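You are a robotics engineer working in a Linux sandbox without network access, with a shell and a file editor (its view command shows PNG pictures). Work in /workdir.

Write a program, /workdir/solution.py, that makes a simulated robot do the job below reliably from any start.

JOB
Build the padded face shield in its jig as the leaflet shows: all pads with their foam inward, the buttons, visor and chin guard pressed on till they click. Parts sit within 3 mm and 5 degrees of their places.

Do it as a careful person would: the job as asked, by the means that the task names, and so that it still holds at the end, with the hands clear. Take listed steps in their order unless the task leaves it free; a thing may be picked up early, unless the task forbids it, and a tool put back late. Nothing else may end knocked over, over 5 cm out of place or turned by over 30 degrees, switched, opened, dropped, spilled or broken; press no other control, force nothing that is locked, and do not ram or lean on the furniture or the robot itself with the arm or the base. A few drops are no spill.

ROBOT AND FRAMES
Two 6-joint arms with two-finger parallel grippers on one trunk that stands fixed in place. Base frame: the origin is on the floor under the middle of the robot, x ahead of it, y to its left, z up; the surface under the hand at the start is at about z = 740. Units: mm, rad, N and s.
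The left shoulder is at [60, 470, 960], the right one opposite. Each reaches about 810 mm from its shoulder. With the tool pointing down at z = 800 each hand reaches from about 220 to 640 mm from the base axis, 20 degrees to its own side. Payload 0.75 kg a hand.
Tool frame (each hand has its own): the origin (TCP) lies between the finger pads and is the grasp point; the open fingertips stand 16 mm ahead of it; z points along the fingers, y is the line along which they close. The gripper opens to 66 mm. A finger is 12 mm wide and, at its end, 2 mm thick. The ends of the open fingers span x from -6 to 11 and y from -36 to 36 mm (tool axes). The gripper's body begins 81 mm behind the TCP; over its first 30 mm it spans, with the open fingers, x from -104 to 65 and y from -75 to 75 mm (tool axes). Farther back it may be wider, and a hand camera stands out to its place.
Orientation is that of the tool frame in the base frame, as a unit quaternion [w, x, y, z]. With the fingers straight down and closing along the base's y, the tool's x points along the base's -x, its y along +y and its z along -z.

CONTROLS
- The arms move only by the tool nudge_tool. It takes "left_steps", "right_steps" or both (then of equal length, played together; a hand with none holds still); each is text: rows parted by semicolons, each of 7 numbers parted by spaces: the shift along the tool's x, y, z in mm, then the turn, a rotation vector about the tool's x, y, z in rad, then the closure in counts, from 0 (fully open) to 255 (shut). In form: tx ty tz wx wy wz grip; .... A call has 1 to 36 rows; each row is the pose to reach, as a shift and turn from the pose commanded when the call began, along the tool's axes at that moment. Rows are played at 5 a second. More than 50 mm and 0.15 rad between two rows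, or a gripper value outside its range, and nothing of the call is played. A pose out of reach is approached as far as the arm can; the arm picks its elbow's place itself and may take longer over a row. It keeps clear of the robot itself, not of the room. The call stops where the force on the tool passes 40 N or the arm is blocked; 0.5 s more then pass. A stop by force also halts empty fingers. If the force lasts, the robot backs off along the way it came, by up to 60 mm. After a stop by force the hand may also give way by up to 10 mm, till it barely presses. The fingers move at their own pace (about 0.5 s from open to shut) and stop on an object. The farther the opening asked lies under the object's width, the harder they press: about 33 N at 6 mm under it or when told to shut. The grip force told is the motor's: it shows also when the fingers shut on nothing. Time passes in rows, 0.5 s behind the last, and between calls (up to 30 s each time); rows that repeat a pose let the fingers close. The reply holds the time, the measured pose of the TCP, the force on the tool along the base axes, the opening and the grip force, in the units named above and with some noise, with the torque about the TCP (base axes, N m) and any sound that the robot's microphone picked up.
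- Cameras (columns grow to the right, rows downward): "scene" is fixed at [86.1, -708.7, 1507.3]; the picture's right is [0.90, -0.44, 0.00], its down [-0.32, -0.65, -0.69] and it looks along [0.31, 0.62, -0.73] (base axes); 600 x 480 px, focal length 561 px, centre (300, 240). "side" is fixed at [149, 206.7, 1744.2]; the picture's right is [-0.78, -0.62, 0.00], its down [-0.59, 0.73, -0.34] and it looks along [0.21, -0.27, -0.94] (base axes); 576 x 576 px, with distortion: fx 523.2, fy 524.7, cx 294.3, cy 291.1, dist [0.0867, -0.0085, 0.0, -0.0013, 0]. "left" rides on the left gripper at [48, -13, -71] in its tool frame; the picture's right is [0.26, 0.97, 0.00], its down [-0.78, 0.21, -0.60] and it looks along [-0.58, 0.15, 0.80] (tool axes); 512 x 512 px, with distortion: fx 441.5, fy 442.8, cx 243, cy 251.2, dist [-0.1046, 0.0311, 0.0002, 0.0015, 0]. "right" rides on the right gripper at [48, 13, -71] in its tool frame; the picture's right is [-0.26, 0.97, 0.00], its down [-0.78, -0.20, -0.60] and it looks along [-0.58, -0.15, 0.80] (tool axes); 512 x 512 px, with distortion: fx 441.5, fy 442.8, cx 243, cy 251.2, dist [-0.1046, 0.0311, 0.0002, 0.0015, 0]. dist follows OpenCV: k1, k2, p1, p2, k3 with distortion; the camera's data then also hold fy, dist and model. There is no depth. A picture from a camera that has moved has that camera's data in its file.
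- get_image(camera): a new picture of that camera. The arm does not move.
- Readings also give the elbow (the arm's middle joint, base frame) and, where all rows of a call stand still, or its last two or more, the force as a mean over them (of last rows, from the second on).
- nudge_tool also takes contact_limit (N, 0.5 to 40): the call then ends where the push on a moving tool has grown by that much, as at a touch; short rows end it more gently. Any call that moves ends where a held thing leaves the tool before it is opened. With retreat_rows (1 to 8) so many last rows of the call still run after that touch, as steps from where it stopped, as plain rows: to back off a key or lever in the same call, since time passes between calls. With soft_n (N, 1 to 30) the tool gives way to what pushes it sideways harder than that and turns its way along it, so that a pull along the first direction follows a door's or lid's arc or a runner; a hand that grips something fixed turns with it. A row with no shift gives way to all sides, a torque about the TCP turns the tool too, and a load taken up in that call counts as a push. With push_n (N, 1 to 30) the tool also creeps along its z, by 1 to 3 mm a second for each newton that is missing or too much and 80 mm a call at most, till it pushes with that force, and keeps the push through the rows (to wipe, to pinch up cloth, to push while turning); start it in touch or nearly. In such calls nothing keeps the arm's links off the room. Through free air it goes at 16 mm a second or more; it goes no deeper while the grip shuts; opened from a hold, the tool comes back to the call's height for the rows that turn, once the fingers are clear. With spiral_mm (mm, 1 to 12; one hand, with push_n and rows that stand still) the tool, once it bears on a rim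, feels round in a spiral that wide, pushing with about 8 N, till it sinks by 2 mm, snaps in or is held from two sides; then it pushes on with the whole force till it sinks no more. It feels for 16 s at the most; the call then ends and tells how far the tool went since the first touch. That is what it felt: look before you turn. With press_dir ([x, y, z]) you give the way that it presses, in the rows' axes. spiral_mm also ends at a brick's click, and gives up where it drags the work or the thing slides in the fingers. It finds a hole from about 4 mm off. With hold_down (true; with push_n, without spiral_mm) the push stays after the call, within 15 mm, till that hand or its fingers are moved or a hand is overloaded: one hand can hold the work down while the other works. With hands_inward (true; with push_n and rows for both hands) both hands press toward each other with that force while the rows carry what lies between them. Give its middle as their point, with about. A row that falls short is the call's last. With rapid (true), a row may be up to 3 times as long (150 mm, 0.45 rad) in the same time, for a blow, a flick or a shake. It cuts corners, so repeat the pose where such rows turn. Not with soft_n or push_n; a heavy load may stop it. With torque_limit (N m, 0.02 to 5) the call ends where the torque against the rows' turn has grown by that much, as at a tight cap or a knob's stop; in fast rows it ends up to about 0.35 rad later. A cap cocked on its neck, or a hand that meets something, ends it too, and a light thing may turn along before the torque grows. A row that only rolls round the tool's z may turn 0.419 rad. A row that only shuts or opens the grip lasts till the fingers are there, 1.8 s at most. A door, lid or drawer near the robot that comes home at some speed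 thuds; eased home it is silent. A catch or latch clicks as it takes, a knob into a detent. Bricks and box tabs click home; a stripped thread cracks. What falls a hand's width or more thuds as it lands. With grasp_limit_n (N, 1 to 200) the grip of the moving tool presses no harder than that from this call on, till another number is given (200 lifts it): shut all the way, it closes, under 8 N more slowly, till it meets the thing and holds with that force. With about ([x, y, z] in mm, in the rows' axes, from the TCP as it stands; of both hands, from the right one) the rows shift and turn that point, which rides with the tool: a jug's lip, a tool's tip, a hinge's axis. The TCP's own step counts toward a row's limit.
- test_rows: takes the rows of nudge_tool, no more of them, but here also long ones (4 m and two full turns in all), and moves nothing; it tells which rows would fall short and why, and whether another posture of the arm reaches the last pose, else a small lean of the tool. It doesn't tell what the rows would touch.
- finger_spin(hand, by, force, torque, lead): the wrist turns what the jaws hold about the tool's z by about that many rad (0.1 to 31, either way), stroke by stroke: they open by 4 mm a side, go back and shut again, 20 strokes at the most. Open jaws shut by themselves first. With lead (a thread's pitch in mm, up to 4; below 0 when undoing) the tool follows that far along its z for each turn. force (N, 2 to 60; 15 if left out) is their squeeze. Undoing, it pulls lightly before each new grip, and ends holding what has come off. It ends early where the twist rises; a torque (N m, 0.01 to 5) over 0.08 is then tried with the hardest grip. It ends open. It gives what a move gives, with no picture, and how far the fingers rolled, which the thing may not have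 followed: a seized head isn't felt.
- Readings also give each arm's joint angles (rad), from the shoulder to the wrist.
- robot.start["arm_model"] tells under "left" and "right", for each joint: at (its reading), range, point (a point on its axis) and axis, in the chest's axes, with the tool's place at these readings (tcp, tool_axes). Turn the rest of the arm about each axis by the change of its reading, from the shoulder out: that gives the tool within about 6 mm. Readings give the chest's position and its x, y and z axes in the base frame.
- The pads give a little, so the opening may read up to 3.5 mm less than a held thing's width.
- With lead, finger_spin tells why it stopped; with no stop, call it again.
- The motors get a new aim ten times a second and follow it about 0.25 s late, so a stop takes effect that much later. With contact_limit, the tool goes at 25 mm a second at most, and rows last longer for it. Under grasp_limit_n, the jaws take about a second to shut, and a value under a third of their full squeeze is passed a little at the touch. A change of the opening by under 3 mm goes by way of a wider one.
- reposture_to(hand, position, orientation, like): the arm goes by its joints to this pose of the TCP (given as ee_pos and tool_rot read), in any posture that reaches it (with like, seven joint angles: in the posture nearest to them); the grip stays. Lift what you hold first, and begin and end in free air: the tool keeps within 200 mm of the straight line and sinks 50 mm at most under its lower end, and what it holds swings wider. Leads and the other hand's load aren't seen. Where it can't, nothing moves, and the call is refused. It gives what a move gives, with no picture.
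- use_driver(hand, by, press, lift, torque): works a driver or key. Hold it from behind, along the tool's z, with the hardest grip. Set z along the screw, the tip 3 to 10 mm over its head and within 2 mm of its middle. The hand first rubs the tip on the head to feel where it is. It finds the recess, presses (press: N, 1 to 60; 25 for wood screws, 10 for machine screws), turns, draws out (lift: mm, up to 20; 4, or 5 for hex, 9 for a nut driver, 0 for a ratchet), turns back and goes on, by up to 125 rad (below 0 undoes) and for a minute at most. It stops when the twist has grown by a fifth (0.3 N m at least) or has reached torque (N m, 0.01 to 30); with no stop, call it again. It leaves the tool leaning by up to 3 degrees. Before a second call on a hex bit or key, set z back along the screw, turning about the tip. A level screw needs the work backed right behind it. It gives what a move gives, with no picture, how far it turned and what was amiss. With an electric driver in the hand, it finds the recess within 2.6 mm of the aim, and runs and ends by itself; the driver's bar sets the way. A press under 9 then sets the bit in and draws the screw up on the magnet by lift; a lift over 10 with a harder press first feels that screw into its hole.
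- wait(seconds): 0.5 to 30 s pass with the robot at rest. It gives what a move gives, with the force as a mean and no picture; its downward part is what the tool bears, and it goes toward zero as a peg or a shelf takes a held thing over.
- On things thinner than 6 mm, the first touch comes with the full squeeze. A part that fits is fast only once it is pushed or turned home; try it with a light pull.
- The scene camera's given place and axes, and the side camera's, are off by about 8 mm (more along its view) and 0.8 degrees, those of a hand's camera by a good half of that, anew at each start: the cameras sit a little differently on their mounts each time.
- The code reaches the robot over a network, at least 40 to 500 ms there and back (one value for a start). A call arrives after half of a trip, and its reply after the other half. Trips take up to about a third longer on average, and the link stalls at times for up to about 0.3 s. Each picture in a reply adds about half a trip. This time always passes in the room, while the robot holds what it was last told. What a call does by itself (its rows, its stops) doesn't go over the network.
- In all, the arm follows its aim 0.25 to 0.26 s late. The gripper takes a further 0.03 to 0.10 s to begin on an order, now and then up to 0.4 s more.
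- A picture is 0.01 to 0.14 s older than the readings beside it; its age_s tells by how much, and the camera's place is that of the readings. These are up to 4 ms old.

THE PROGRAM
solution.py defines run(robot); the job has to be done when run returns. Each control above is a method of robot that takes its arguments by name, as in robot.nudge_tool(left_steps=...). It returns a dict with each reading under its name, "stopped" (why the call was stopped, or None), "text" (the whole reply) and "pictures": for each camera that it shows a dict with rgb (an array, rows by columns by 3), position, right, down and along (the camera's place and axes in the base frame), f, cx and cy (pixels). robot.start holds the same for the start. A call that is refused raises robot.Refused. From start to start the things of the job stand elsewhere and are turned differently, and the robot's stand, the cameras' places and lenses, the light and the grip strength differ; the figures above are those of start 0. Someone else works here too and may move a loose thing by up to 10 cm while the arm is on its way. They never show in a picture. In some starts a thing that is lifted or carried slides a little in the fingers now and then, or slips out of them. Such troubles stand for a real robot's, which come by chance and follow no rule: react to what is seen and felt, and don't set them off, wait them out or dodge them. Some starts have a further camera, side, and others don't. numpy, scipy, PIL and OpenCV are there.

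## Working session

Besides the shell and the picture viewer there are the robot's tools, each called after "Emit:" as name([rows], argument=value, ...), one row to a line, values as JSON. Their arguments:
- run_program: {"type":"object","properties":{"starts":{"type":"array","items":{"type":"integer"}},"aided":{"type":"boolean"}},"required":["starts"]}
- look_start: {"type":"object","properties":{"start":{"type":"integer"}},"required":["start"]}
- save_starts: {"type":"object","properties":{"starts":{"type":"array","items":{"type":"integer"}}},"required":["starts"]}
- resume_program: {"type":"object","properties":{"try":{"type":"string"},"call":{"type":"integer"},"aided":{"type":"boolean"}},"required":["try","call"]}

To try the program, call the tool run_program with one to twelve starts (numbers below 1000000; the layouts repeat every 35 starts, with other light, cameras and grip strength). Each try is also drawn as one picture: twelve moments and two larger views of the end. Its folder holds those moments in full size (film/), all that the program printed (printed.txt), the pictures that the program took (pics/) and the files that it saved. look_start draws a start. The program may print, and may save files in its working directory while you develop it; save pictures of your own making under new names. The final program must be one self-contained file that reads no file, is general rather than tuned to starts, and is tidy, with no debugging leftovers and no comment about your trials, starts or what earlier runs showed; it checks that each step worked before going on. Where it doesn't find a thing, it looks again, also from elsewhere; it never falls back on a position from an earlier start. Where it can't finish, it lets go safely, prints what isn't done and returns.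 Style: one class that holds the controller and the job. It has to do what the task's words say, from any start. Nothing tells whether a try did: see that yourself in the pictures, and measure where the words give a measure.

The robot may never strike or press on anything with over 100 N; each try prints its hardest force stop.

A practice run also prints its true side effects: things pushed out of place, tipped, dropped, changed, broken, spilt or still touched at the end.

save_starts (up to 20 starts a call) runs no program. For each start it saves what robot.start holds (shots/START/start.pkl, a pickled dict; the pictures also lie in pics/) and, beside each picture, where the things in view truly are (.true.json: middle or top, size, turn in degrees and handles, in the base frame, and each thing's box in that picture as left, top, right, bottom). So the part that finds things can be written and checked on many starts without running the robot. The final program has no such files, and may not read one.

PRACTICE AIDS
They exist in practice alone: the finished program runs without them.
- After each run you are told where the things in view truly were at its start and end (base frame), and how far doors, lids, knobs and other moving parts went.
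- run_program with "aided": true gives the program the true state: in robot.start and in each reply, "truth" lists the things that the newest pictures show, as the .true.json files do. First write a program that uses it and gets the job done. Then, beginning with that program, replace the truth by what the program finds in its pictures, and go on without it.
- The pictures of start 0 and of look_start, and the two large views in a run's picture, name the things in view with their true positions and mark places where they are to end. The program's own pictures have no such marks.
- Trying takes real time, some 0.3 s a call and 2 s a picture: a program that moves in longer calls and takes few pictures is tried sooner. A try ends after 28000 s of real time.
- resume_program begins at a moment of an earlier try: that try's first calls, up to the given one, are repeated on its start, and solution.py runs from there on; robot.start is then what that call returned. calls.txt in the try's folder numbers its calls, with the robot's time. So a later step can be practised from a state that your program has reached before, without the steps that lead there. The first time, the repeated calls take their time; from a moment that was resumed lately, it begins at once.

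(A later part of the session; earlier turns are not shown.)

```bash
cd /workdir && cat tools/t.sh; cat tools/dev.py | head -150
```

```text
#!/bin/bash
# short trace: t.sh RUN_start [grep -v extra]
f=$(ls -d /workdir/runs/$1* | head -1)/trace.txt
grep -v -E "^ pic|^     [a-z(].* (ok |BAD)|^   settle|push [0-9]|hover  |gate  |rub  ${2:+|$2}" $f | cut -c1-170
import pickle,time
np.set_printoptions(linewidth=220,suppress=True,precision=2)
NAMES={'shield frame':('frame',90,(-14.45,0)),'back strap':('strap',90,(16,0)),'strap button':('button',0,(0,0)),'wide pad':('wide pad',180,(0,-5)),'temple pad':('temple pad',180,(0,-5)),'shield visor':('visor',90,(31.7,0)),'chin guard':('chin guard',90,(11.5,0))}
def from_truth(t):
    n,a,(x,y)=NAMES[t['name']]; c=t['centre']
    return n,flat(c[0],c[1],c[2]-t['size'][2]/2,np.radians(t['yaw']+a))@shift(x,y,0)
def show(P): 
    return '(%.1f %.1f %.1f | %.1f %.1f yaw %.1f)'%(*P[:3,3],*np.degrees([np.arcsin(P[2,1]),-np.arcsin(P[2,0]),heading(P)]))
LAST=[0,0]; fit0=fit
def fit(view,body,expected,spread,others,*a):
    LAST[:]=expected,spread; return fit0(view,body,expected,spread,others,*a)
class Tap:
    """robot wrapper that logs"""
    def __init__(s,r): s.r=r; s.start=r.start; s.Refused=r.Refused; s.log=[]; s.n=0; s.truth={}
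    def __getattr__(s,k):
        f=getattr(s.r,k)
        def g(**kw):
            o=f(**kw); s.n+=1; s.last=o
            s.log.append((k,kw,{a:b for a,b in o.items() if a!='pictures'}))
            extra=[l for l in o['text'].split('\n') if not l.startswith(('left','right','time_s','chest','stops so far'))]
            if k!='get_image' and (o['stopped'] or extra): print('   #%d'%s.n,k,o['stopped'],extra)
            return o
        return g
class Dev(ShieldBuilder):
    verbose=1
    def __init__(s,robot):
        s.steps=[]; s.np=0; s.marks=[]; s.pics=[]; s.fits=[]; tap=Tap(robot)
        if len(robot.start.get('pictures',{}))<3:
            rows=';'.join(['0 0 -30 0 0 0 %d'%150]+['0 0 -60 0 0 0 0']*3)
            st=dict(robot.nudge_tool(left_steps=rows,right_steps=rows)); st=dict(robot.wait(seconds=1)); st['pictures']={}; T={}
            for h in ('left','right','scene'):
                r=robot.get_image(camera=h); st['pictures'][h]=r['pictures'][h]; T.update({(t['name'],tuple(t['centre'])):t for t in r.get('truth',[])})
            st['truth']=list(T.values()); tap.start=st; s.np=3; s.pics=[None]*3
        super().__init__(tap)
    def seed(s,jig):
        s.jig=s.new_thing('jig',jig,planar(4,0.01)); s.seats=leaflet_steps()
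        for t in s.robot.start['truth']:
            if t['name'] in NAMES:
                n,P=from_truth(t); s.new_thing(n,P,planar(2,0.03))
        for seat in s.seats:
            seat.done=False
            if not s.named(seat.base): continue
            seat.on=s.named(seat.base)[0]
            for t in s.named(seat.name):
                if norm(t.place[:3,3]-(s.where(seat.on)@seat.place)[:3,3])<12 and not t.base:
                    s.anchor(t,seat.place,base=seat.on); s.loosen(t,planar(0.7,0.01)); t.fitted=seat.done=True
        for t in s.things:
            if not t.base: t.place[2,3]=TABLE
        print('seeded',[(t.name,t.fitted) for t in s.things])
    def say(s,*a): print('   #%d'%s.robot.n,*a)
    def status(s,tag,thing,seat=None):
        seat=seat or s.seat
        if not (seat and hasattr(seat,'on') and thing in s.things): return
        a=thing.holder; sp=s.relation(thing,seat.on)[1]
        F=[o for k,kw,o in s.robot.log[-4:] if k!='get_image']
        print('      %-8s #%d'%(tag,s.robot.n),show(inverse(s.over(seat))@s.where(thing)),'doubt %.2f sdz %.1f'%(sideways_doubt(thing.kind.keys,sp),sp[2,2]**.5),*(('F',np.array(F[-1][a.name+'_contact_force']),'gap',a.gap) if a and F else ()))
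    seat=None
    def fill(s,seat):
        s.seat=seat
        if s.seats[0].part: s.say('frame misfit %.2f'%s.misfit(s.seats[0].part,s.seats[0]),show(inverse(s.seats[0].place)@s.relation(s.seats[0].part,s.seats[0].on)[0]),'REDO '+seat.name if seat.part else '')
        super().fill(seat)
    def pick(s,thing,plan):
        seat=s.seat; lean=np.degrees(np.pi-tilt(plan.held))
        s.say('=====',thing.name,plan.arm.name,'cost %.1f'%plan.cost,'w',plan.width,'lean %.0f'%lean,'cant %.0f'%np.degrees(tilt(seat.spin)),'skew %.0f'%np.degrees(heading(plan.taken@inverse(plan.held))),s.middle(thing).round())
        P=s.where(thing); super().pick(thing,plan)
        s.say('picked',untwist(inverse(plan.held)@s.hold(thing))[:3].round(1),'gap',plan.arm.gap)
    def stopover(s,thing,end,*a):
        c,p=super().stopover(thing,end,*a); s.say('stopover %.1f'%c,thing.name,p is not None and p[:2,3].round()); return c,p
    def line_up(s,thing,seat):
        s.status('lineup',thing)
        try: super().line_up(thing,seat)
        finally: s.status('hover',thing)
    def lower(s,thing,place,floor,most):
        s.status('gate',thing); super().lower(thing,place,floor,most)
        if floor>0 and not s.is_in(thing,s.seat): s.status('stuck',thing)
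    def let_go(s,thing,base=None):
        if base: s.status('pressed',thing)
        super().let_go(thing,base)
    def verify(s,arm,thing,seat):
        n=s.np; ok=super().verify(arm,thing,seat); s.status('end%d'%(s.np-n),thing); return ok
    def refind(s,arm,thing,*a):
        P=s.where(thing); f=super().refind(arm,thing,*a); s.say('refind',thing.name,arm.name,f,show(inverse(P)@s.where(thing)) if f else ''); return f
    def forget(s,t): s.say('forget',t.name,s.middle(t)); super().forget(t)
    def new_thing(s,name,place,spread): s.say('new',name,show(place)); return super().new_thing(name,place,spread)
    def snap(s,arm):
        s.flush(); super().snap(arm); s.np+=1
        s.cur=arm.view; s.marks=[]; s.curname='o%03d_%s'%(s.np,arm.name[0])
        s.pics.append(dict(hand=arm.name,joints=[a.joints for a in s.arms],gaps=[a.gap for a in s.arms],n=s.robot.n))
        if s.verbose: print(' pic',s.curname,'#%d'%s.robot.n,show(s.tool(arm)),'gap',arm.gap)
    cur=None
    def flush(s):
        if s.cur is None: return
        im=cv2.resize((255*(s.cur.rgb/255)**0.75).astype(np.uint8)[...,::-1],None,fx=2,fy=2,interpolation=cv2.INTER_CUBIC)
        for f in s.marks:
            for u in pixels(s.cur,f.line.xy): cv2.circle(im,tuple(((u+0.5)*2-0.5).round().astype(int).tolist()),1,(255,0,255) if f.good else (255,255,0),-1)
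        cv2.imwrite(s.curname+'.jpg',im[::-1,::-1],[cv2.IMWRITE_JPEG_QUALITY,88]); s.cur=None
    def measure(s,arm,body,wp,others,*a,**kw):
        nm=lambda body:next((k for k,v in s.kinds.items() if v.solid is body),None) or ('hand' if body is HAND_SOLID else 'forearm' if body is FOREARM_SOLID else ('fingers',round(2*min(abs(body.pieces[0][:,1])),1)))
        f=super().measure(arm,body,wp,others,*a,**kw); name=nm(body)
        if f:
            s.fits.append(dict(pic=s.np,name=name,expected=LAST[0],spread=LAST[1],others=[(nm(b),p) for b,p in others],after=inverse(s.eye(arm))@wp(s.state),eye=s.eye(arm),twist=f.twist,good=f.good,share=f.share,count=f.count,surprise=f.surprise))
            s.marks.append(f)
            if s.verbose: print('    ',name,'ok ' if f.good else 'BAD','share %.2f n %d surprise %.1f'%(f.share,f.count,f.surprise),f.twist[:3].round(1),np.degrees(f.twist[3:]).round(1))
        return f
    def step(s,arm,change,push=0.0):
        q=arm.joints; a0=arm.aim; o=super().step(arm,change,push)
        if arm.load and s.verbose: s.status('push %d'%push,arm.load)
        s.steps.append((arm.name,q,change,arm.aim,arm.joints,push,a0,s.robot.n))
        return o
    def settle(s,arm,goal,keys,*a,**kw):
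        n=s.robot.n; e=super().settle(arm,goal,keys,*a,**kw)
        if s.verbose: print('   settle %d calls, left %.2f'%(s.robot.n-n,e),(carry(s.tool(arm),keys)-carry(goal,keys)).mean(0))
        return e
    def save(s):
        s.flush(); pickle.dump(dict(start={k:v for k,v in s.robot.start.items() if k!='pictures'},log=s.robot.log,steps=s.steps,pics=s.pics,fits=s.fits,state=s.state),open('log.pkl','wb'))
    def view_pose(s,arm,target,dist,yaw,pitch):
        T=turn(2,yaw)@turn(1,np.pi+pitch); C=T@arm.camera
        T[:3,3]=np.array(target)-C[:3,3]-C[:3,2]*dist; return T
```

```bash
cd /workdir && sed -n 1,200p runs/039_start151/trace.txt | cut -c1-200 | head -150
```

```text
     ('fingers', np.float64(66.0)) ok  share 0.99 n 88 surprise 4.3 [ 2.5 -3.5 -4.7] [0.2 0.3 0.4]
     ('fingers', np.float64(66.0)) ok  share 1.00 n 105 surprise 4.6 [ 2.4 -1.6  0.8] [-0.1  0.6  0.2]
 pic o001_r #5 (451.3 -83.0 1010.2 | 9.1 -34.9 yaw 108.3) gap 65.9
   #5 new jig (461.7 34.0 740.0 | 0.0 -0.0 yaw -3.1)
     jig ok  share 1.00 n 254 surprise 1.7 [ 0.  -0.   3.4] [ 0.6  1.3 -0. ]
   #5 new wide pad (532.2 -126.3 740.0 | 0.0 -0.0 yaw 33.2)
     wide pad ok  share 1.00 n 37 surprise 0.6 [-0.1  0.1 -2. ] [-0.2  0.6 -0.1]
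   #5 new wide pad (530.4 -202.5 740.0 | 0.0 -0.0 yaw -96.4)
     wide pad ok  share 1.00 n 78 surprise 0.5 [ 0.2  0.1 -1.7] [-0.4  0.9 -0.1]
 pic o002_l #8 (409.2 61.8 1030.6 | -10.9 -33.3 yaw -109.5) gap 65.9
     jig ok  share 0.92 n 503 surprise 6.7 [ -6.7  21.  -11.6] [ 4.7 -0.9  1.1]
     wide pad ok  share 0.89 n 89 surprise 0.2 [-0.1 -0.2  0.1] [-0. -0. -0.]
   #8 new button (554.0 204.9 740.0 | 0.0 -0.0 yaw -9.2)
     button ok  share 1.00 n 37 surprise 0.3 [ 0.   0.  -0.8] [ 1.  -0.2 -0.1]
   #8 new wide pad (254.7 -93.7 740.0 | 0.0 -0.0 yaw -40.6)
     wide pad ok  share 0.94 n 94 surprise 0.3 [-0.   0.  -1.7] [-0.2  0.2 -0. ]
 pic o003_l #10 (492.2 76.4 959.3 | 12.3 -33.3 yaw -64.5) gap 65.9
     jig ok  share 0.95 n 452 surprise 0.9 [ 0.9 -0.5 -0.4] [ 0.  -0.2  0.2]
     wide pad ok  share 0.88 n 79 surprise 2.4 [-0.7  0.2 -0.2] [ 0.  -0.  -0.3]
   #10 new button (283.2 86.4 740.0 | 0.0 -0.0 yaw 13.1)
     button ok  share 1.00 n 40 surprise 0.1 [-0.2  0.  -1.1] [ 0.  0. -0.]
 pic o004_l #12 (297.3 297.9 1033.0 | -11.4 -33.7 yaw -80.0) gap 65.9
     button ok  share 1.00 n 22 surprise 0.4 [ 1.   1.8 -0.5] [0.  0.  1.9]
     button ok  share 1.00 n 38 surprise 0.6 [-0.1 -0.8  1. ] [-0.   0.1 -6.8]
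   #12 new frame (314.7 315.3 740.0 | 0.0 -0.0 yaw 37.7)
     frame ok  share 0.96 n 474 surprise 0.6 [-0.  -0.   0.8] [-0.4  1.6  0. ]
 pic o005_l #14 (598.7 258.4 1031.9 | -11.1 -25.4 yaw -78.8) gap 65.9
     frame ok  share 1.00 n 76 surprise 2.3 [-0.2  2.7  2.2] [0.4 0.  0. ]
     button ok  share 1.00 n 26 surprise 3.8 [-1.8  0.5 -1.7] [-0.   0.  -0.3]
   #14 new strap (591.1 401.1 740.0 | 0.0 -0.0 yaw 86.0)
     strap ok  share 0.99 n 212 surprise 0.3 [-0.  -0.   0.1] [-0.3 -1.1  0. ]
 pic o006_r #18 (320.7 31.2 1013.3 | 11.8 -48.6 yaw 23.4) gap 65.9
     jig ok  share 0.95 n 471 surprise 1.0 [3.7 0.  3. ] [ 0.3 -0.4  0.3]
     wide pad ok  share 0.94 n 65 surprise 4.3 [-0.1  0.2 -0.7] [ 0.1 -0.  -0.1]
     wide pad ok  share 0.95 n 63 surprise 0.3 [-0.   0.2  0.1] [ 0. -0. -0.]
     wide pad ok  share 0.99 n 68 surprise 2.8 [-0.4 -0.4 -0.3] [ 0.  -0.1  0. ]
     button ok  share 1.00 n 40 surprise 2.7 [-0.4  0.4  0.1] [ 0.  -0.   1.5]
     button ok  share 1.00 n 26 surprise 0.1 [-0.  -0.1 -0.1] [ 0.  -0.  -0.8]
 pic o007_r #20 (406.3 37.8 973.5 | 13.6 -30.9 yaw 50.5) gap 65.9
     jig ok  share 0.91 n 404 surprise 0.2 [-0.5 -0.4 -0.2] [-0.  0. -0.]
     wide pad ok  share 1.00 n 84 surprise 1.1 [-0.3 -0.   0.2] [-0.  0.  0.]
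 pic o008_r #22 (310.1 -225.4 1034.3 | 3.5 -34.0 yaw 14.9) gap 65.9
     jig ok  share 1.00 n 67 surprise 0.8 [ 2.1 -1.3 -0.5] [-0.1 -0.  -0.1]
     wide pad ok  share 1.00 n 53 surprise 0.1 [ 0.   0.2 -0.3] [ 0.  0. -0.]
   #22 new wide pad (438.1 -360.0 740.0 | 0.0 -0.0 yaw 47.8)
     wide pad ok  share 1.00 n 100 surprise 0.6 [-0.  0. -2.] [ 0.8  0.4 -0.1]
 pic o009_r #24 (296.2 -469.0 1033.4 | 6.1 -35.3 yaw -13.7) gap 65.9
     wide pad ok  share 1.00 n 50 surprise 0.5 [ 1.4 -1.1  0.3] [-0.1 -0.1  0.1]
   #24 new temple pad (382.5 -417.2 740.0 | 0.0 -0.0 yaw 153.4)
     temple pad ok  share 1.00 n 41 surprise 0.1 [-0.  -0.  -0.8] [-0.1 -0.4  0.1]
   #24 new temple pad (298.7 -429.3 740.0 | 0.0 -0.0 yaw -119.8)
     temple pad ok  share 0.98 n 59 surprise 0.1 [-0.   0.3 -0.7] [-0.6 -0.  -0. ]
 pic o010_r #26 (586.5 -470.0 1029.9 | 6.4 -35.1 yaw -13.3) gap 65.9
     wide pad ok  share 0.97 n 97 surprise 0.4 [ 0.8 -0.2 -0.8] [-0.1  0.   0. ]
     temple pad ok  share 0.99 n 100 surprise 6.6 [0.1 1.  1.5] [ 0.1 -0.1  1.2]
 pic o011_r #28 (589.3 -213.3 1030.1 | 6.3 -34.8 yaw 16.8) gap 65.9
     jig ok  share 1.00 n 55 surprise 0.4 [ 0.6 -0.3 -0.1] [-0.   0.1 -0.1]
     wide pad ok  share 0.92 n 68 surprise 0.8 [ 0.4 -0.1 -0.1] [0.  0.  0.1]
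     wide pad ok  share 1.00 n 40 surprise 0.4 [-0.2 -0.2 -0.4] [-0.  -0.  -0.1]
     wide pad ok  share 1.00 n 72 surprise 1.2 [-0.3  0.8  0.4] [ 0.   0.1 -0. ]
     temple pad ok  share 0.88 n 73 surprise 1.4 [-0.4  0.   0.2] [ 0.   0.  -0.4]
   #28 new chin guard (396.5 -233.1 740.0 | 0.0 -0.0 yaw 146.6)
     chin guard ok  share 1.00 n 188 surprise 0.1 [-0.1 -0.1 -0.7] [ 0.5 -0.3 -0.1]
 pic o012_r #30 (640.5 -337.0 1011.5 | 2.6 -28.0 yaw -15.7) gap 65.9
     chin guard ok  share 0.99 n 202 surprise 0.1 [-0.2  0.6 -0.1] [0.  0.1 0. ]
     wide pad ok  share 0.98 n 81 surprise 0.2 [-0.1  0.2 -0.2] [0. 0. 0.]
     wide pad ok  share 1.00 n 69 surprise 1.1 [ 0.2 -0.  -0. ] [-0.   0.  -0.2]
     wide pad ok  share 0.97 n 91 surprise 0.6 [-0.2  0.1  0.1] [-0.  -0.  -0.1]
 pic o013_r #32 (504.5 -310.2 1114.7 | 11.8 -48.6 yaw 22.9) gap 65.9
     chin guard ok  share 0.92 n 104 surprise 1.3 [-0.3  1.2  0.7] [ 0.2  0.  -0.2]
     wide pad ok  share 1.00 n 49 surprise 1.7 [-0.4 -0.1  0.4] [0.  0.  0.1]
     wide pad ok  share 1.00 n 49 surprise 3.0 [ 0.4  0.4 -0.9] [ 0.  -0.  -0.1]
     temple pad ok  share 0.97 n 72 surprise 0.4 [-0.1  0.1  0.2] [ 0.  -0.   0.2]
   #32 new visor (621.7 -297.2 740.0 | 0.0 -0.0 yaw -179.5)
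     visor ok  share 0.94 n 428 surprise 0.5 [-0.   0.1 -2.1] [ 0.  -0.2  0.1]
 pic o014_l #36 (398.2 414.6 937.6 | -20.5 -41.9 yaw -178.3) gap 65.9
     frame ok  share 0.94 n 463 surprise 1.8 [-0.   4.   0.5] [ 0.5 -0.3 -0.3]
     strap ok  share 0.73 n 53 surprise 2.6 [-0.6  0.2 -0.7] [ 0.1  0.  -0.1]
   #36 ===== frame left cost 3.5 w 3.3 lean 7 cant 0 skew 0 [356. 347.]
 pic o015_l #39 (278.6 373.5 800.2 | 0.5 7.0 yaw 38.1) gap 27.9
     frame ok  share 0.96 n 55 surprise 1.1 [-0.5 -0.6 -0.2] [-0.1 -0.3 -0.1]
   settle 2 calls, left 0.82 [ 0.49 -0.39 -1.07]
   settle 1 calls, left 0.97 [ 0.86 -0.11 -0.6 ]
   settle 1 calls, left 0.74 [0.2  0.43 0.06]
   settle 2 calls, left 0.70 [-0.03 -0.35  0.97]
 pic o016_l #46 (275.9 372.6 760.3 | -1.0 8.3 yaw 38.0) gap 27.9
     frame ok  share 0.88 n 71 surprise 0.4 [0.1 0.1 0.3] [ 0.1 -0.1 -0. ]
   #47 picked [ 0.2  0.  -0.2] gap 2.3
      push 0   #48 (-145.9 288.8 21.6 | 0.6 -0.3 yaw 38.5) doubt 3.51 sdz 1.8 F [-2.   0.9 -7.3] gap 2.3
 pic o017_l #49 (279.7 371.2 790.6 | -0.6 8.0 yaw 37.9) gap 2.3
     frame ok  share 0.81 n 46 surprise 4.9 [ 0.6 -0.5 -0.9] [-0.4 -1.1  0.7]
      lineup   #49 (-143.9 287.7 20.9 | 0.2 -1.4 yaw 39.1) doubt 1.25 sdz 1.0 F [-2.   0.9 -7.3] gap 2.3
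 pic o018_l #51 (467.0 92.8 792.8 | -0.4 9.4 yaw -1.2) gap 2.3
     jig ok  share 0.67 n 26 surprise 2.0 [ 0.5 -1.4 -0.5] [-0.1  0.  -0.1]
     frame ok  share 0.94 n 47 surprise 3.9 [-0.9  0.3 -0.5] [ 0.4  0.6 -0.5]
 pic o019_r #54 (386.3 -13.0 935.9 | 0.7 -51.7 yaw 12.2) gap 65.9
     jig ok  share 0.96 n 328 surprise 0.4 [-0.1 -0.6  0. ] [-0.1 -0.1  0.1]
     frame ok  share 0.96 n 392 surprise 19.1 [-0.3 -1.4  0.2] [ 0.3  0.6 -0.2]
     wide pad ok  share 0.91 n 58 surprise 0.5 [ 0.2  0.1 -0.1] [ 0.  -0.  -0.1]
     button ok  share 0.92 n 34 surprise 0.3 [ 0.1  0.  -0.1] [-0.  -0.  -0.7]
      hover    #54 (-2.1 -1.5 23.7 | 0.8 1.1 yaw -0.5) doubt 0.25 sdz 0.2 F [-9.8  8.5  1.4] gap 2.3
      push 0   #55 (1.2 -2.6 21.6 | 0.5 0.3 yaw -0.1) doubt 0.37 sdz 0.3 F [ 7.9 -7.   1.8] gap 2.3
      push 0   #56 (1.1 -2.5 21.3 | 0.5 0.3 yaw -0.1) doubt 0.38 sdz 0.3 F [ 3.4 -3.5  0.6] gap 2.3
      push 0   #57 (1.2 -2.4 21.1 | 0.5 0.3 yaw -0.1) doubt 0.39 sdz 0.3 F [ 2.  -2.8  2.2] gap 2.3
   settle 3 calls, left 2.94 [ 1.12 -2.44  4.72]
      push 0   #58 (0.5 -1.0 13.7 | 0.4 -0.1 yaw -0.0) doubt 0.55 sdz 0.4 F [ 8.8 -8.   1. ] gap 2.3
      push 0   #59 (0.9 0.6 10.6 | 0.8 -0.3 yaw 0.1) doubt 0.58 sdz 0.5 F [-9.3  8.9  2.5] gap 2.3
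      push 0   #60 (-0.1 0.6 9.3 | 0.6 0.0 yaw 0.1) doubt 0.60 sdz 0.5 F [ 13.1 -12.   -2.9] gap 2.3
   settle 3 calls, left 0.76 [-0.08  0.55 -1.57]
 pic o020_l #61 (468.2 94.5 778.7 | -0.7 8.2 yaw -0.5) gap 2.3
     jig ok  share 0.67 n 26 surprise 3.1 [-0.2 -0.7 -0.1] [-0.   0.1 -0.1]
     frame ok  share 0.80 n 41 surprise 3.9 [-0.   0.2 -0.1] [ 0.1  0.  -0. ]
 pic o021_r #62 (386.5 -10.7 936.3 | 0.6 -51.7 yaw 12.1) gap 65.9
     jig ok  share 0.96 n 330 surprise 0.8 [-0.2  0.3 -0. ] [0. 0. 0.]
     frame ok  share 0.91 n 332 surprise 16.6 [-1.   0.8 -0.1] [0.1 0.2 0. ]
     wide pad ok  share 0.83 n 52 surprise 1.6 [-0.2 -0.1  0.1] [-0.   0.  -0.1]
     button ok  share 0.89 n 32 surprise 1.7 [ 0.1 -0.2 -0.2] [-0.  -0.   0.3]
      push 0   #63 (-0.5 1.5 8.9 | 0.7 0.0 yaw 0.1) doubt 0.35 sdz 0.3 F [-10.2   8.9  -1. ] gap 2.3
      push 0   #64 (0.6 -0.8 9.6 | 0.2 -0.4 yaw 0.1) doubt 0.40 sdz 0.3 F [ 12.7 -11.1  -2. ] gap 2.3
      push 0   #65 (0.9 -0.4 9.3 | 0.3 -0.5 yaw 0.1) doubt 0.42 sdz 0.3 F [ 9.8 -9.  -3.3] gap 2.3
      push 0   #66 (0.2 0.1 8.5 | 0.4 -0.3 yaw 0.2) doubt 0.43 sdz 0.4 F [ 13.8 -10.8  -2.6] gap 2.3
      push 0   #67 (0.3 0.0 8.6 | 0.4 -0.3 yaw 0.2) doubt 0.44 sdz 0.4 F [-3.5  3.3 -2.3] gap 2.3
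   settle 5 calls, left 0.56 [ 0.34  0.   -0.86]
      gate     #67 (0.3 0.0 8.6 | 0.4 -0.3 yaw 0.2) doubt 0.44 sdz 0.4 F [-3.5  3.3 -2.3] gap 2.3
      push 0   #68 (0.1 0.2 6.3 | 0.4 -0.2 yaw 0.1) doubt 0.46 sdz 0.4 F [-6.3  5.5  3.9] gap 2.3
      push 0   #69 (0.5 0.3 4.4 | 0.4 -0.4 yaw 0.1) doubt 0.48 sdz 0.4 F [-5.4  4.5  3.7] gap 2.3
      push 0   #70 (0.4 0.2 4.2 | 0.3 -0.4 yaw -0.0) doubt 0.49 sdz 0.4 F [ 9.3 -9.1 -3. ] gap 2.3
      push 3   #71 (-0.7 1.0 3.2 | 0.4 -0.1 yaw -0.0) doubt 0.51 sdz 0.4 F [-4.8  5.2 -1.5] gap 2.3
      gate     #71 (-0.7 1.0 3.2 | 0.4 -0.1 yaw -0.0) doubt 0.51 sdz 0.4 F [-4.8  5.2 -1.5] gap 2.3
      gate     #71 (-0.7 1.0 3.2 | 0.4 -0.1 yaw -0.0) doubt 0.51 sdz 0.4 F [-4.8  5.2 -1.5] gap 2.3
      push 0   #72 (0.9 0.3 2.4 | 0.0 -0.6 yaw -0.3) doubt 0.55 sdz 0.4 F [ 4.2 -3.5  3.8] gap 2.3
      push 3   #73 (1.0 0.1 1.2 | -0.1 -0.8 yaw -0.3) doubt 0.57 sdz 0.5 F [ 3.8 -1.9  6.8] gap 2.3
      push 3   #74 (0.9 -0.2 0.8 | -0.2 -0.8 yaw -0.2) doubt 0.58 sdz 0.5 F [10.7 -8.8  9.8] gap 2.3
      pressed  #74 (0.9 -0.2 0.8 | -0.2 -0.8 yaw -0.2) doubt 0.58 sdz 0.5 F [10.7 -8.8  9.8] gap 2.3
      push 1   #75 (0.8 -0.3 0.7 | -0.2 -0.8 yaw -0.3) doubt 0.59 sdz 0.5 F [ 7.  -5.7 -0.5] gap 2.3
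 pic o022_l #78 (470.4 93.0 806.0 | 0.5 7.1 yaw -1.2) gap 11.3
     jig ok  share 0.82 n 50 surprise 0.9 [ 0.4  0.2 -0.2] [ 0.2 -0.   0. ]
     frame ok  share 1.00 n 51 surprise 1.3 [ 0.4 -0.4  0. ] [ 0.6  0.5 -0.8]
     button ok  share 1.00 n 39 surprise 1.1 [0.  0.1 0.4] [0.1 0.1 1.6]
 pic o023_r #79 (387.3 -10.1 936.3 | 0.6 -51.8 yaw 12.2) gap 65.9
     jig ok  share 0.96 n 373 surprise 1.2 [ 0.2 -0.1 -0. ] [-0.1 -0.1 -0. ]
     frame ok  share 0.90 n 415 surprise 2.4 [-0.5 -0.2 -0.8] [-0.1  0.4  0.1]
     wide pad ok  share 0.98 n 61 surprise 0.1 [-0. -0. -0.] [ 0.   0.  -0.1]
     button ok  share 0.94 n 34 surprise 0.2 [0.  0.1 0. ] [ 0.   0.  -0.3]
 pic o024_l #83 (456.4 98.8 913.4 | -22.5 -43.3 yaw -150.6) gap 11.3
     jig ok  share 0.97 n 381 surprise 0.5 [ 0.7 -0.2  0.2] [-0.1 -0.   0. ]
     frame ok  share 0.97 n 316 surprise 5.7 [-0.4 -0.2 -0.1] [-0.1  0.1 -0. ]
     wide pad ok  share 0.76 n 66 surprise 0.9 [-0.1  0.  -0.2] [ 0. -0. -0.]
     wide pad ok  share 0.76 n 37 surprise 1.0 [ 0.  -0.  -0.3] [-0.   0.1  0.1]
 pic o025_l #86 (495.8 96.3 969.9 | 8.2 -13.1 yaw 19.3) gap 11.3
```

```bash
cd /workdir && tools/t.sh 039_start151 | sed -n '/===== frame/,/===== strap/p' | head -50; echo ------; tools/t.sh 039_start142 | sed -n '/===== visor/,/===== chin/p' | head -50;  echo ------; tools/t.sh 039_start144 | sed -n '/===== visor/,/===== chin/p' | tail -40
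```

```text
   #36 ===== frame left cost 3.5 w 3.3 lean 7 cant 0 skew 0 [356. 347.]
   #47 picked [ 0.2  0.  -0.2] gap 2.3
      lineup   #49 (-143.9 287.7 20.9 | 0.2 -1.4 yaw 39.1) doubt 1.25 sdz 1.0 F [-2.   0.9 -7.3] gap 2.3
      pressed  #74 (0.9 -0.2 0.8 | -0.2 -0.8 yaw -0.2) doubt 0.58 sdz 0.5 F [10.7 -8.8  9.8] gap 2.3
      end5     #89 (0.4 -0.8 -0.2 | 0.2 0.2 yaw -1.1) doubt 0.12 sdz 0.1
Setback: the frame is not home.
   #94 ===== frame left cost 2.4 w 3.3 lean 0 cant 0 skew -0 [514.  21.]
   #106 picked [ 0.5 -0.   1.6] gap 2.3
      pressed  #108 (0.4 1.1 -0.6 | 1.1 0.4 yaw -0.7) doubt 3.18 sdz 1.8 F [ 8.6 -7.9 -0.3] gap 2.3
   #113 refind frame right None 
      end5     #119 (0.7 -1.2 -0.0 | 0.0 0.1 yaw -1.2) doubt 0.13 sdz 0.1
Setback: the frame is not home.
   #125 ===== frame left cost 2.5 w 3.3 lean 21 cant 0 skew 0 [514.  20.]
   #134 picked [-1.9  0.  -0.8] gap 2.3
      pressed  #136 (-0.2 -1.3 -0.4 | 0.4 0.4 yaw -0.2) doubt 3.67 sdz 1.7 F [ 6.9 -6.5 -0.5] gap 2.3
   #141 refind frame right None 
      end3     #143 (-0.0 -0.5 -0.1 | 0.1 0.1 yaw -0.4) doubt 0.24 sdz 0.2
   #143 frame misfit 0.54 (-0.0 -0.5 -0.1 | 0.1 0.1 yaw -0.4) 
   #145 ===== strap left cost 1.5 w 3.2 lean 0 cant 0 skew 0 [592. 377.]
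------
   #642 ===== visor right cost 5.2 w 1.5 lean 35 cant 0 skew 0 [ 682. -245.]
   #656 picked [-1.4 -0.  -0.1] gap 0.2
      lineup   #658 (129.4 -275.7 20.9 | 1.0 0.3 yaw 5.2) doubt 5.78 sdz 2.6 F [ 4.   0.9 -7.1] gap 0.2
      pressed  #688 (0.4 -1.7 1.9 | 0.5 -0.4 yaw -0.3) doubt 0.90 sdz 0.7 F [-1.7 -1.8 14.6] gap 0.2
      end3     #696 (-0.7 -1.0 1.3 | 0.0 0.4 yaw -0.6) doubt 0.37 sdz 0.3
Setback: the visor is not home.
   #698 frame misfit 1.43 (0.7 1.2 -0.7 | -0.0 -0.1 yaw 1.4) 
   #701 ===== visor left cost 3.3 w 1.5 lean 28 cant 0 skew 0 [544.  34.]
   #712 picked [ 0.   0.  -1.1] gap 0.2
   #713 nudge_tool None ['heard: snap']
      pressed  #713 (1.5 -1.5 0.1 | 0.0 -0.1 yaw 0.2) doubt 6.45 sdz 2.3 F [-7.   5.3  3.7] gap 0.2
   #717 frame misfit 1.65 (0.8 1.2 -0.5 | 0.0 -0.1 yaw 1.4) 
   #721 ===== chin guard right cost 6.6 w 7.7 lean 42 cant 0 skew -0 [638. -50.]
------
   #654 ===== visor right cost 13.7 w 1.5 lean 49 cant 0 skew -0 [ 645. -121.]
   #669 picked [-0.9 -0.  -0.7] gap 0.3
   #674 refind visor right False 
   #687 frame misfit 0.66 (0.5 0.4 -0.1 | -0.0 -0.1 yaw 0.7) 
   #689 ===== visor right cost 6.4 w 1.5 lean 42 cant 0 skew -0 [ 403. -214.]
   #701 picked [-1.7  0.  -0.6] gap 0.3
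      lineup   #703 (-211.5 -313.7 20.2 | 0.3 -0.6 yaw -94.1) doubt 6.41 sdz 2.7 F [-0.1 -1.3 -7.8] gap 0.3
   #706 refind visor right False 
      pressed  #735 (-0.6 -2.9 -0.4 | 0.4 0.2 yaw -0.5) doubt 1.00 sdz 0.8 F [-0.2  1.5 16.4] gap 0.3
      end4     #744 (-1.0 -0.0 1.3 | -0.0 0.2 yaw -0.3) doubt 0.30 sdz 0.3
Setback: the visor is not home.
   #746 frame misfit 1.09 (0.5 1.0 -0.1 | 0.1 0.1 yaw 1.0) 
   #749 ===== visor left cost 4.0 w 1.5 lean 28 cant 0 skew 0 [591.  76.]
   #759 picked [-0.7 -0.  -1.3] gap 0.3
   #761 nudge_tool None ['heard: snap']
      pressed  #761 (-1.9 0.6 -1.0 | 0.2 0.8 yaw 0.3) doubt 6.43 sdz 2.3 F [-3.   0.1  0. ] gap 0.3
   #765 frame misfit 1.34 (0.5 1.0 0.0 | 0.1 0.1 yaw 1.0) 
   #768 stopover 5.6 chin guard [ 438. -126.]
   #768 ===== chin guard right cost 1.8 w 7.7 lean 7 cant 0 skew -0 [ 411. -396.]
```

View /workdir/runs/039_start140/film.png

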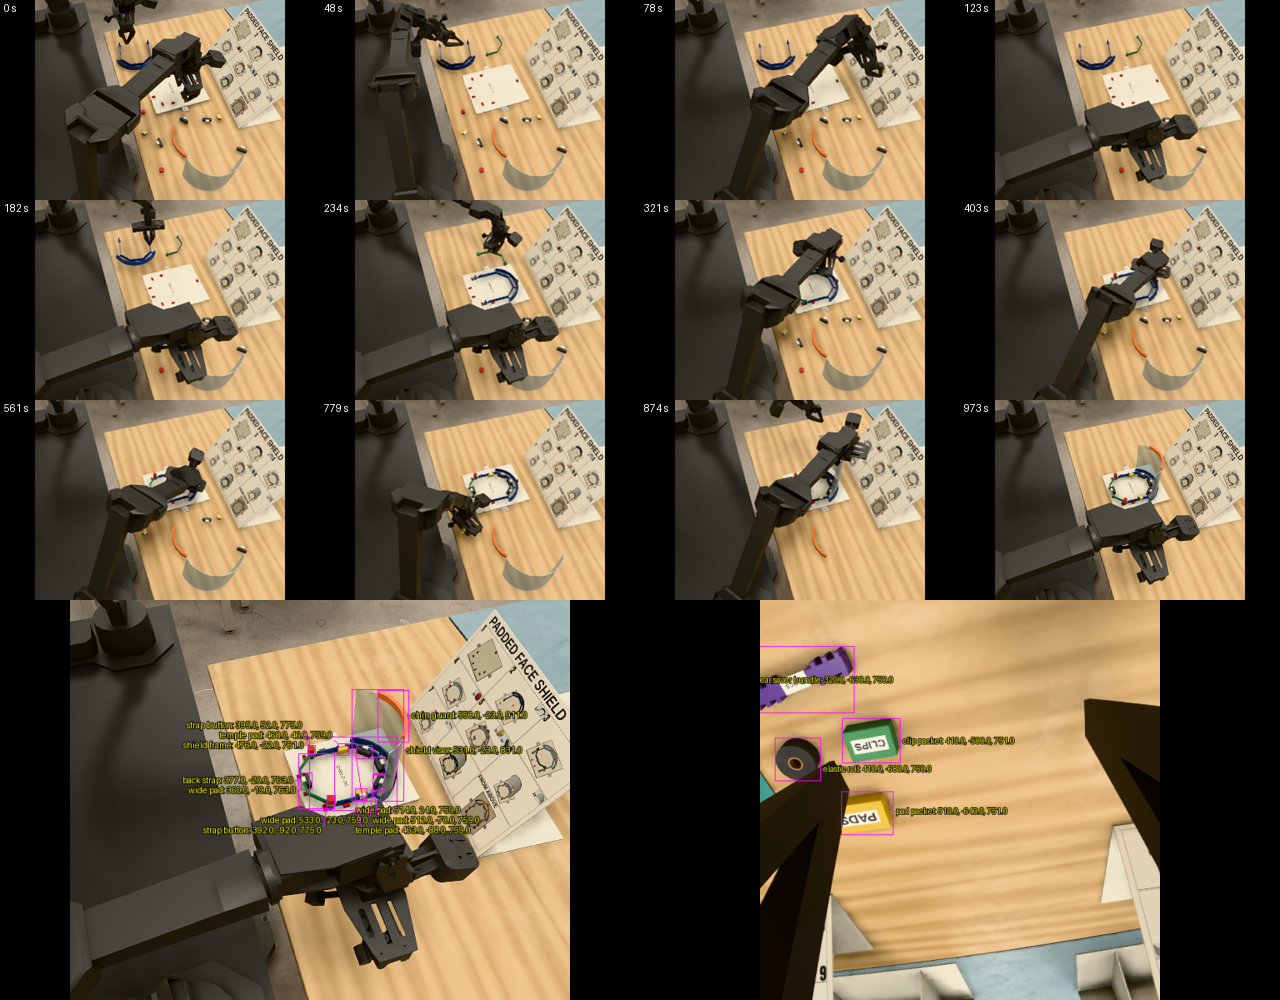

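```bash
cd /workdir && cat src/c_parts.py; ls runs/039_start140 | grep -v jpg; ls runs/039_start140/film
```

```text
# ---------------------------------------------------------------- the jig and the parts

PLATE = 8.0                       # thickness of the jig's plate
RADIUS = 96.4                     # of the frame's channel and the chin guard
PIN, BEND, BROW = np.array([(-68.0, 72.0), (33.9, 72.0), (76.0, 30.0)])
DIAGONAL = (BEND + BROW) / 2
STRAP_BACK = -37.9
CLIP_ROOF = 13.9                  # the height in a pad at which it rests on the band


def jig_solid():
    def guide(x, y, yaw):
        profile = ((0, 0), (0, 3.2), (2.8, 7.4), (8.7, 7.4), (8.7, 0))
        points = [(a, b, z) for a, z in profile for b in (-6.9, 6.9)]
        return carry(flat(x, y, PLATE, yaw), points)

    support = block((-115.4, 21.15, PLATE), (-99.7, 28.85, PLATE + 7.8), 1.3)
    return solid(2.0, lowest_edge=3.0, board=[block((-122.5, -110, 0), (122.5, 110, PLATE), 1.5)],
                 red=[guide(103.7, 0, 0)]
                 + mirrored([guide(-37.5, 74.5, np.pi / 2), guide(-77.9, 72, np.pi), support]))


def nubs(middle, way, top):
    """The two stops on a band between which a pad sits."""
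    return [bar(middle + side * 7.9 * unit(way), middle + side * 11.8 * unit(way), 3.3, top - 1,
                top + 2.8) for side in (-1, 1)]


def frame_solid():
    def strut(start, angle):
        return bar(start, (4 + 94.4 * np.cos(angle), 94.4 * np.sin(angle)), 3.6, 0, 8.1)

    half = [bar((-54.4, 72), BEND, 3.3, 0, 16), bar(PIN, (-52.4, 72), 3.3, 0, 7.8),
            bar(BEND, BROW, 3.3, 0, 16), *nubs(DIAGONAL, BROW - BEND, 16),
            *nubs(np.array([4.0, 72.0]), BEND - PIN, 16), strut(BEND, 1.177), strut(BROW, 0.394),
            lathe(PIN, ((6.5, 0), (7.3, 0.8), (7.3, 7), (6.5, 7.8))),
            lathe(PIN, ((2.8, 3), (2.8, 25.6), (1.6, 26.8)), 12),
            carry(flat(4, 0, 0, 1.221), block((RADIUS - 3.6, 1.35, 0), (RADIUS + 3.7, 4.2, 11.2)))]
    channel = [piece for radii, top in (((-3.6, -2.6), 17.3), ((2.4, 3.5), 13.4), ((-3, 3), 3))
               for piece in arc(np.add(radii, RADIUS), (0, top), 1.221, 10, 4)]
    brow = [bar(BROW * (1, -1), BROW, 3.3, 0, 16), *nubs(BROW * (1, 0), BROW * (0, 1), 16)]
    return solid(2.0, blue=mirrored(half) + brow + channel)


def strap_solid():
    ring, bend = np.array([0.0, 72.0]), np.array([STRAP_BACK, 33.0])
    half = [bar(ring + 5 * unit(bend - ring), bend, 3.2, 0, 11.8), lathe(ring, ((7.3, 0), (7.3, 12)))]
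    back = [bar(bend * (1, -1), bend, 3.2, 0, 11.8), *nubs(bend * (1, 0), ring, 11.8)]
    return solid(1.5, green=mirrored(half) + back)


def pad_solid(half_length, paint):
    """The clip's middle is the origin; the foam is on the +y side."""
    clip = [block((-6.8, -3.9, CLIP_ROOF), (6.8, 3.9, 17.6), 0.45),
            *mirrored([block((-6.8, 1.9, 4), (6.8, 3.9, 16))])]
    foam = [block((-half_length, 3.9, 0), (half_length, 14, 17), 2.05)]
    return solid(1.0, white=clip, **{paint: foam})


def button_solid():
    return solid(1.0, red=[lathe((0, 0), ((8.5, 0), (8.5, 12), (7.7, 12.8)), 40)])


def visor_solid():
    return solid(3.0, glass=arc((95.4, 96.6), (-0.3, 160.3), 1.222, 30, -RADIUS))


def guard_solid():
    return solid(1.5, orange=arc((RADIUS - 3.86, RADIUS + 3.86), (0, 14.9), 0.733, 6, -RADIUS))


def grips(spots, height, lowest, spins=(0,), skews=()):
    """Ways to hold a part. Spots: x, y, the yaw of the fingers' plane, the width, the opening, a cost.

    The fingers lean about their closing line, pass through the spot at this height and end just
    above the lowest level. A round part may be held at any of the spins about its axis. A light
    part may be taken askew across its narrow side: the fingers turn it square as they close.
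    """
    rows = np.array([(*spot, flip, lean) for spot in spots for flip in (0, np.pi)
                     for lean in np.radians(np.arange(-49, 50, 7))])
    x, y, yaw, width, opening, cost, flip, lean = rows.T
    beyond = (height - lowest - 5 * np.abs(np.sin(lean))) / np.cos(lean)
    tools = (flat(x, y, height, yaw + flip + np.array([*spins, *skews])[:, None])
             @ turn(1, np.pi + lean) @ shift(-3, 0, beyond - 16))
    return Record(tools=tools, square=len(spins), width=width, opening=opening,
                  cost=cost + (lean / 0.6) ** 2, skew_cost=np.where(width == width.min(), 5, np.inf))


def on_arc(angles, radius, width, opening):
    return [(radius * np.cos(a) - RADIUS, radius * np.sin(a), a + np.pi / 2, width, opening,
             3 * a * a)
            for a in angles]


def both_sides(spots):
    return spots + [(x, -y, -yaw, *rest) for x, y, yaw, *rest in spots]


def kind(body, paint, area, count=1, landmark=False, arched=False, in_view=0.8, **handling):
    """Area: about how much of its paint shows from above. Landmarks are tracked in every picture."""
    return Record(solid=body, paint=paint, area=area, count=count, landmark=landmark, arched=arched,
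                  in_view=in_view, **handling)


def pad_kind(half_length, paint, count):
    spots = [(0, 5, 0, 18, 30, 0), (0, 11.5, np.pi / 2, 2 * half_length, 2 * half_length + 12, 2)]
    return kind(pad_solid(half_length, paint), paint, 28 * half_length, count,
                grips=grips(spots, 11, 4, skews=(-0.3, 0.3)), keys=[(-7, 0, 3), (7, 0, 3)])


def part_kinds():
    """For each kind: its model, how it may be held, and the points that have to meet their places."""
    frame_spots = both_sides([(x, 72, 0, 3.3, 18, 1) for x in (-16, 4, 20)]
                             + [(*DIAGONAL, -np.pi / 4, 3.3, 14, 0)]) + [(76, 0, np.pi / 2, 3.3, 14, 0)]
    strap_spots = both_sides([(-20, 51.4, 0.8, 3.2, 18, 1), (STRAP_BACK, 0, np.pi / 2, 3.2, 18, 0)])[:3]
    return {
        "jig": kind(jig_solid(), "board", 45000, landmark=True, in_view=0.6),
        "frame": kind(frame_solid(), "blue", 4000, landmark=True, grips=grips(frame_spots, 10, 3),
                      keys=[(104, 0, 0), (-68, 72, 0), (-68, -72, 0)]),
        "strap": kind(strap_solid(), "green", 1400, landmark=True, in_view=0.9,
                      grips=grips(strap_spots, 8, 2),
                      keys=[(0, 72, 0), (0, -72, 0), (STRAP_BACK, 0, 0)]),
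        "button": kind(button_solid(), "red", 330, 2, keys=[(0, 0, 0)],
                       grips=grips([(0, 0, 0, 17, 30, 0)], 8, 2.5, np.arange(6) * np.pi / 6)),
        "wide pad": pad_kind(18, "black", 4),
        "temple pad": pad_kind(12, "yellow", 2),
        "visor": kind(visor_solid(), "glass", 11000, arched=True,
                      grips=grips(on_arc(np.linspace(-0.9, 0.9, 7), 96, 1.5, 22), 150, 141),
                      keys=[(0, 0, 0), (-63, 90, 0), (-63, -90, 0)]),
        "chin guard": kind(guard_solid(), "orange", 1900, arched=True, in_view=0.9,
                           grips=grips(on_arc(np.linspace(-0.61, 0.61, 6), 95.7, 7.7, 22), 9, 2.5),
                           keys=[(0, 0, 0), (-25, 64, 0), (-25, -64, 0)])}


def leaflet_steps():
    """Each part with what it sits on, and its pose there.

    Gate: the height above that pose at which it has to be in line to go on.
    Inside: the height below which it cannot be resting on the gate any more.
    Snap: the most force that a part which snaps on may be given.
    Rubs: how far it is pushed to and fro to find its place between two stops.
    Cants: poses from which it falls into place when it is let go; they lengthen the arm's reach.
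    """
    def seat(name, base, place, gate, snap=0, rubs=(), doubt=0.6, hover=18, play=2.2, cants=()):
        return Record(name=name, base=base, place=place, gate=gate, inside=min(gate - 3, 11.3),
                      snap=snap, rubs=rubs, doubt=doubt, hover=hover, play=play,
                      cants=[np.eye(4), *cants], part=None)

    def pad(name, base, band, middle, yaw):
        corners = {end: shift(6.8 * end, 0, CLIP_ROOF) for end in (-1, 1)}
        cants = [corner @ turn(1, end * angle) @ inverse(corner)
                 for end, corner in corners.items() for angle in (0.09, 0.18, 0.27)]
        return seat(name, base, flat(*middle, band - CLIP_ROOF, yaw), 9.9,
                    rubs=(2.5, -2.5, 4.5, -4.5, 6.5, -6.5, 0), cants=cants)

    return [seat("frame", "jig", shift(-1.5, 0, PLATE), 7.4, doubt=1.3),
            seat("strap", "frame", shift(PIN[0], 0, 7.8), 19, play=5),
            *[seat("button", "frame", shift(PIN[0], side * PIN[1], 19.8), 7, 13) for side in (1, -1)],
            pad("wide pad", "frame", 16, (BROW[0], 0), np.pi / 2),
            pad("wide pad", "frame", 16, DIAGONAL, 3 * np.pi / 4),
            pad("wide pad", "frame", 16, DIAGONAL * (1, -1), np.pi / 4),
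            pad("wide pad", "strap", 11.8, (STRAP_BACK, 0), -np.pi / 2),
            pad("temple pad", "frame", 16, (4, 72), np.pi),
            pad("temple pad", "frame", 16, (4, -72), 0),
            seat("visor", "frame", shift(4 + RADIUS, 0, 3), 14.3, 16, hover=43),
            seat("chin guard", "visor", shift(0, 0, 152), 8, 16)]


calls.txt
film
film.png
log.pkl
pics
printed.txt
solution.py
trace.txt
00_0s.png
01_48s.png
02_78s.png
03_123s.png
04_182s.png
05_234s.png
06_321s.png
07_403s.png
08_561s.png
09_779s.png
10_874s.png
11_973s.png
```

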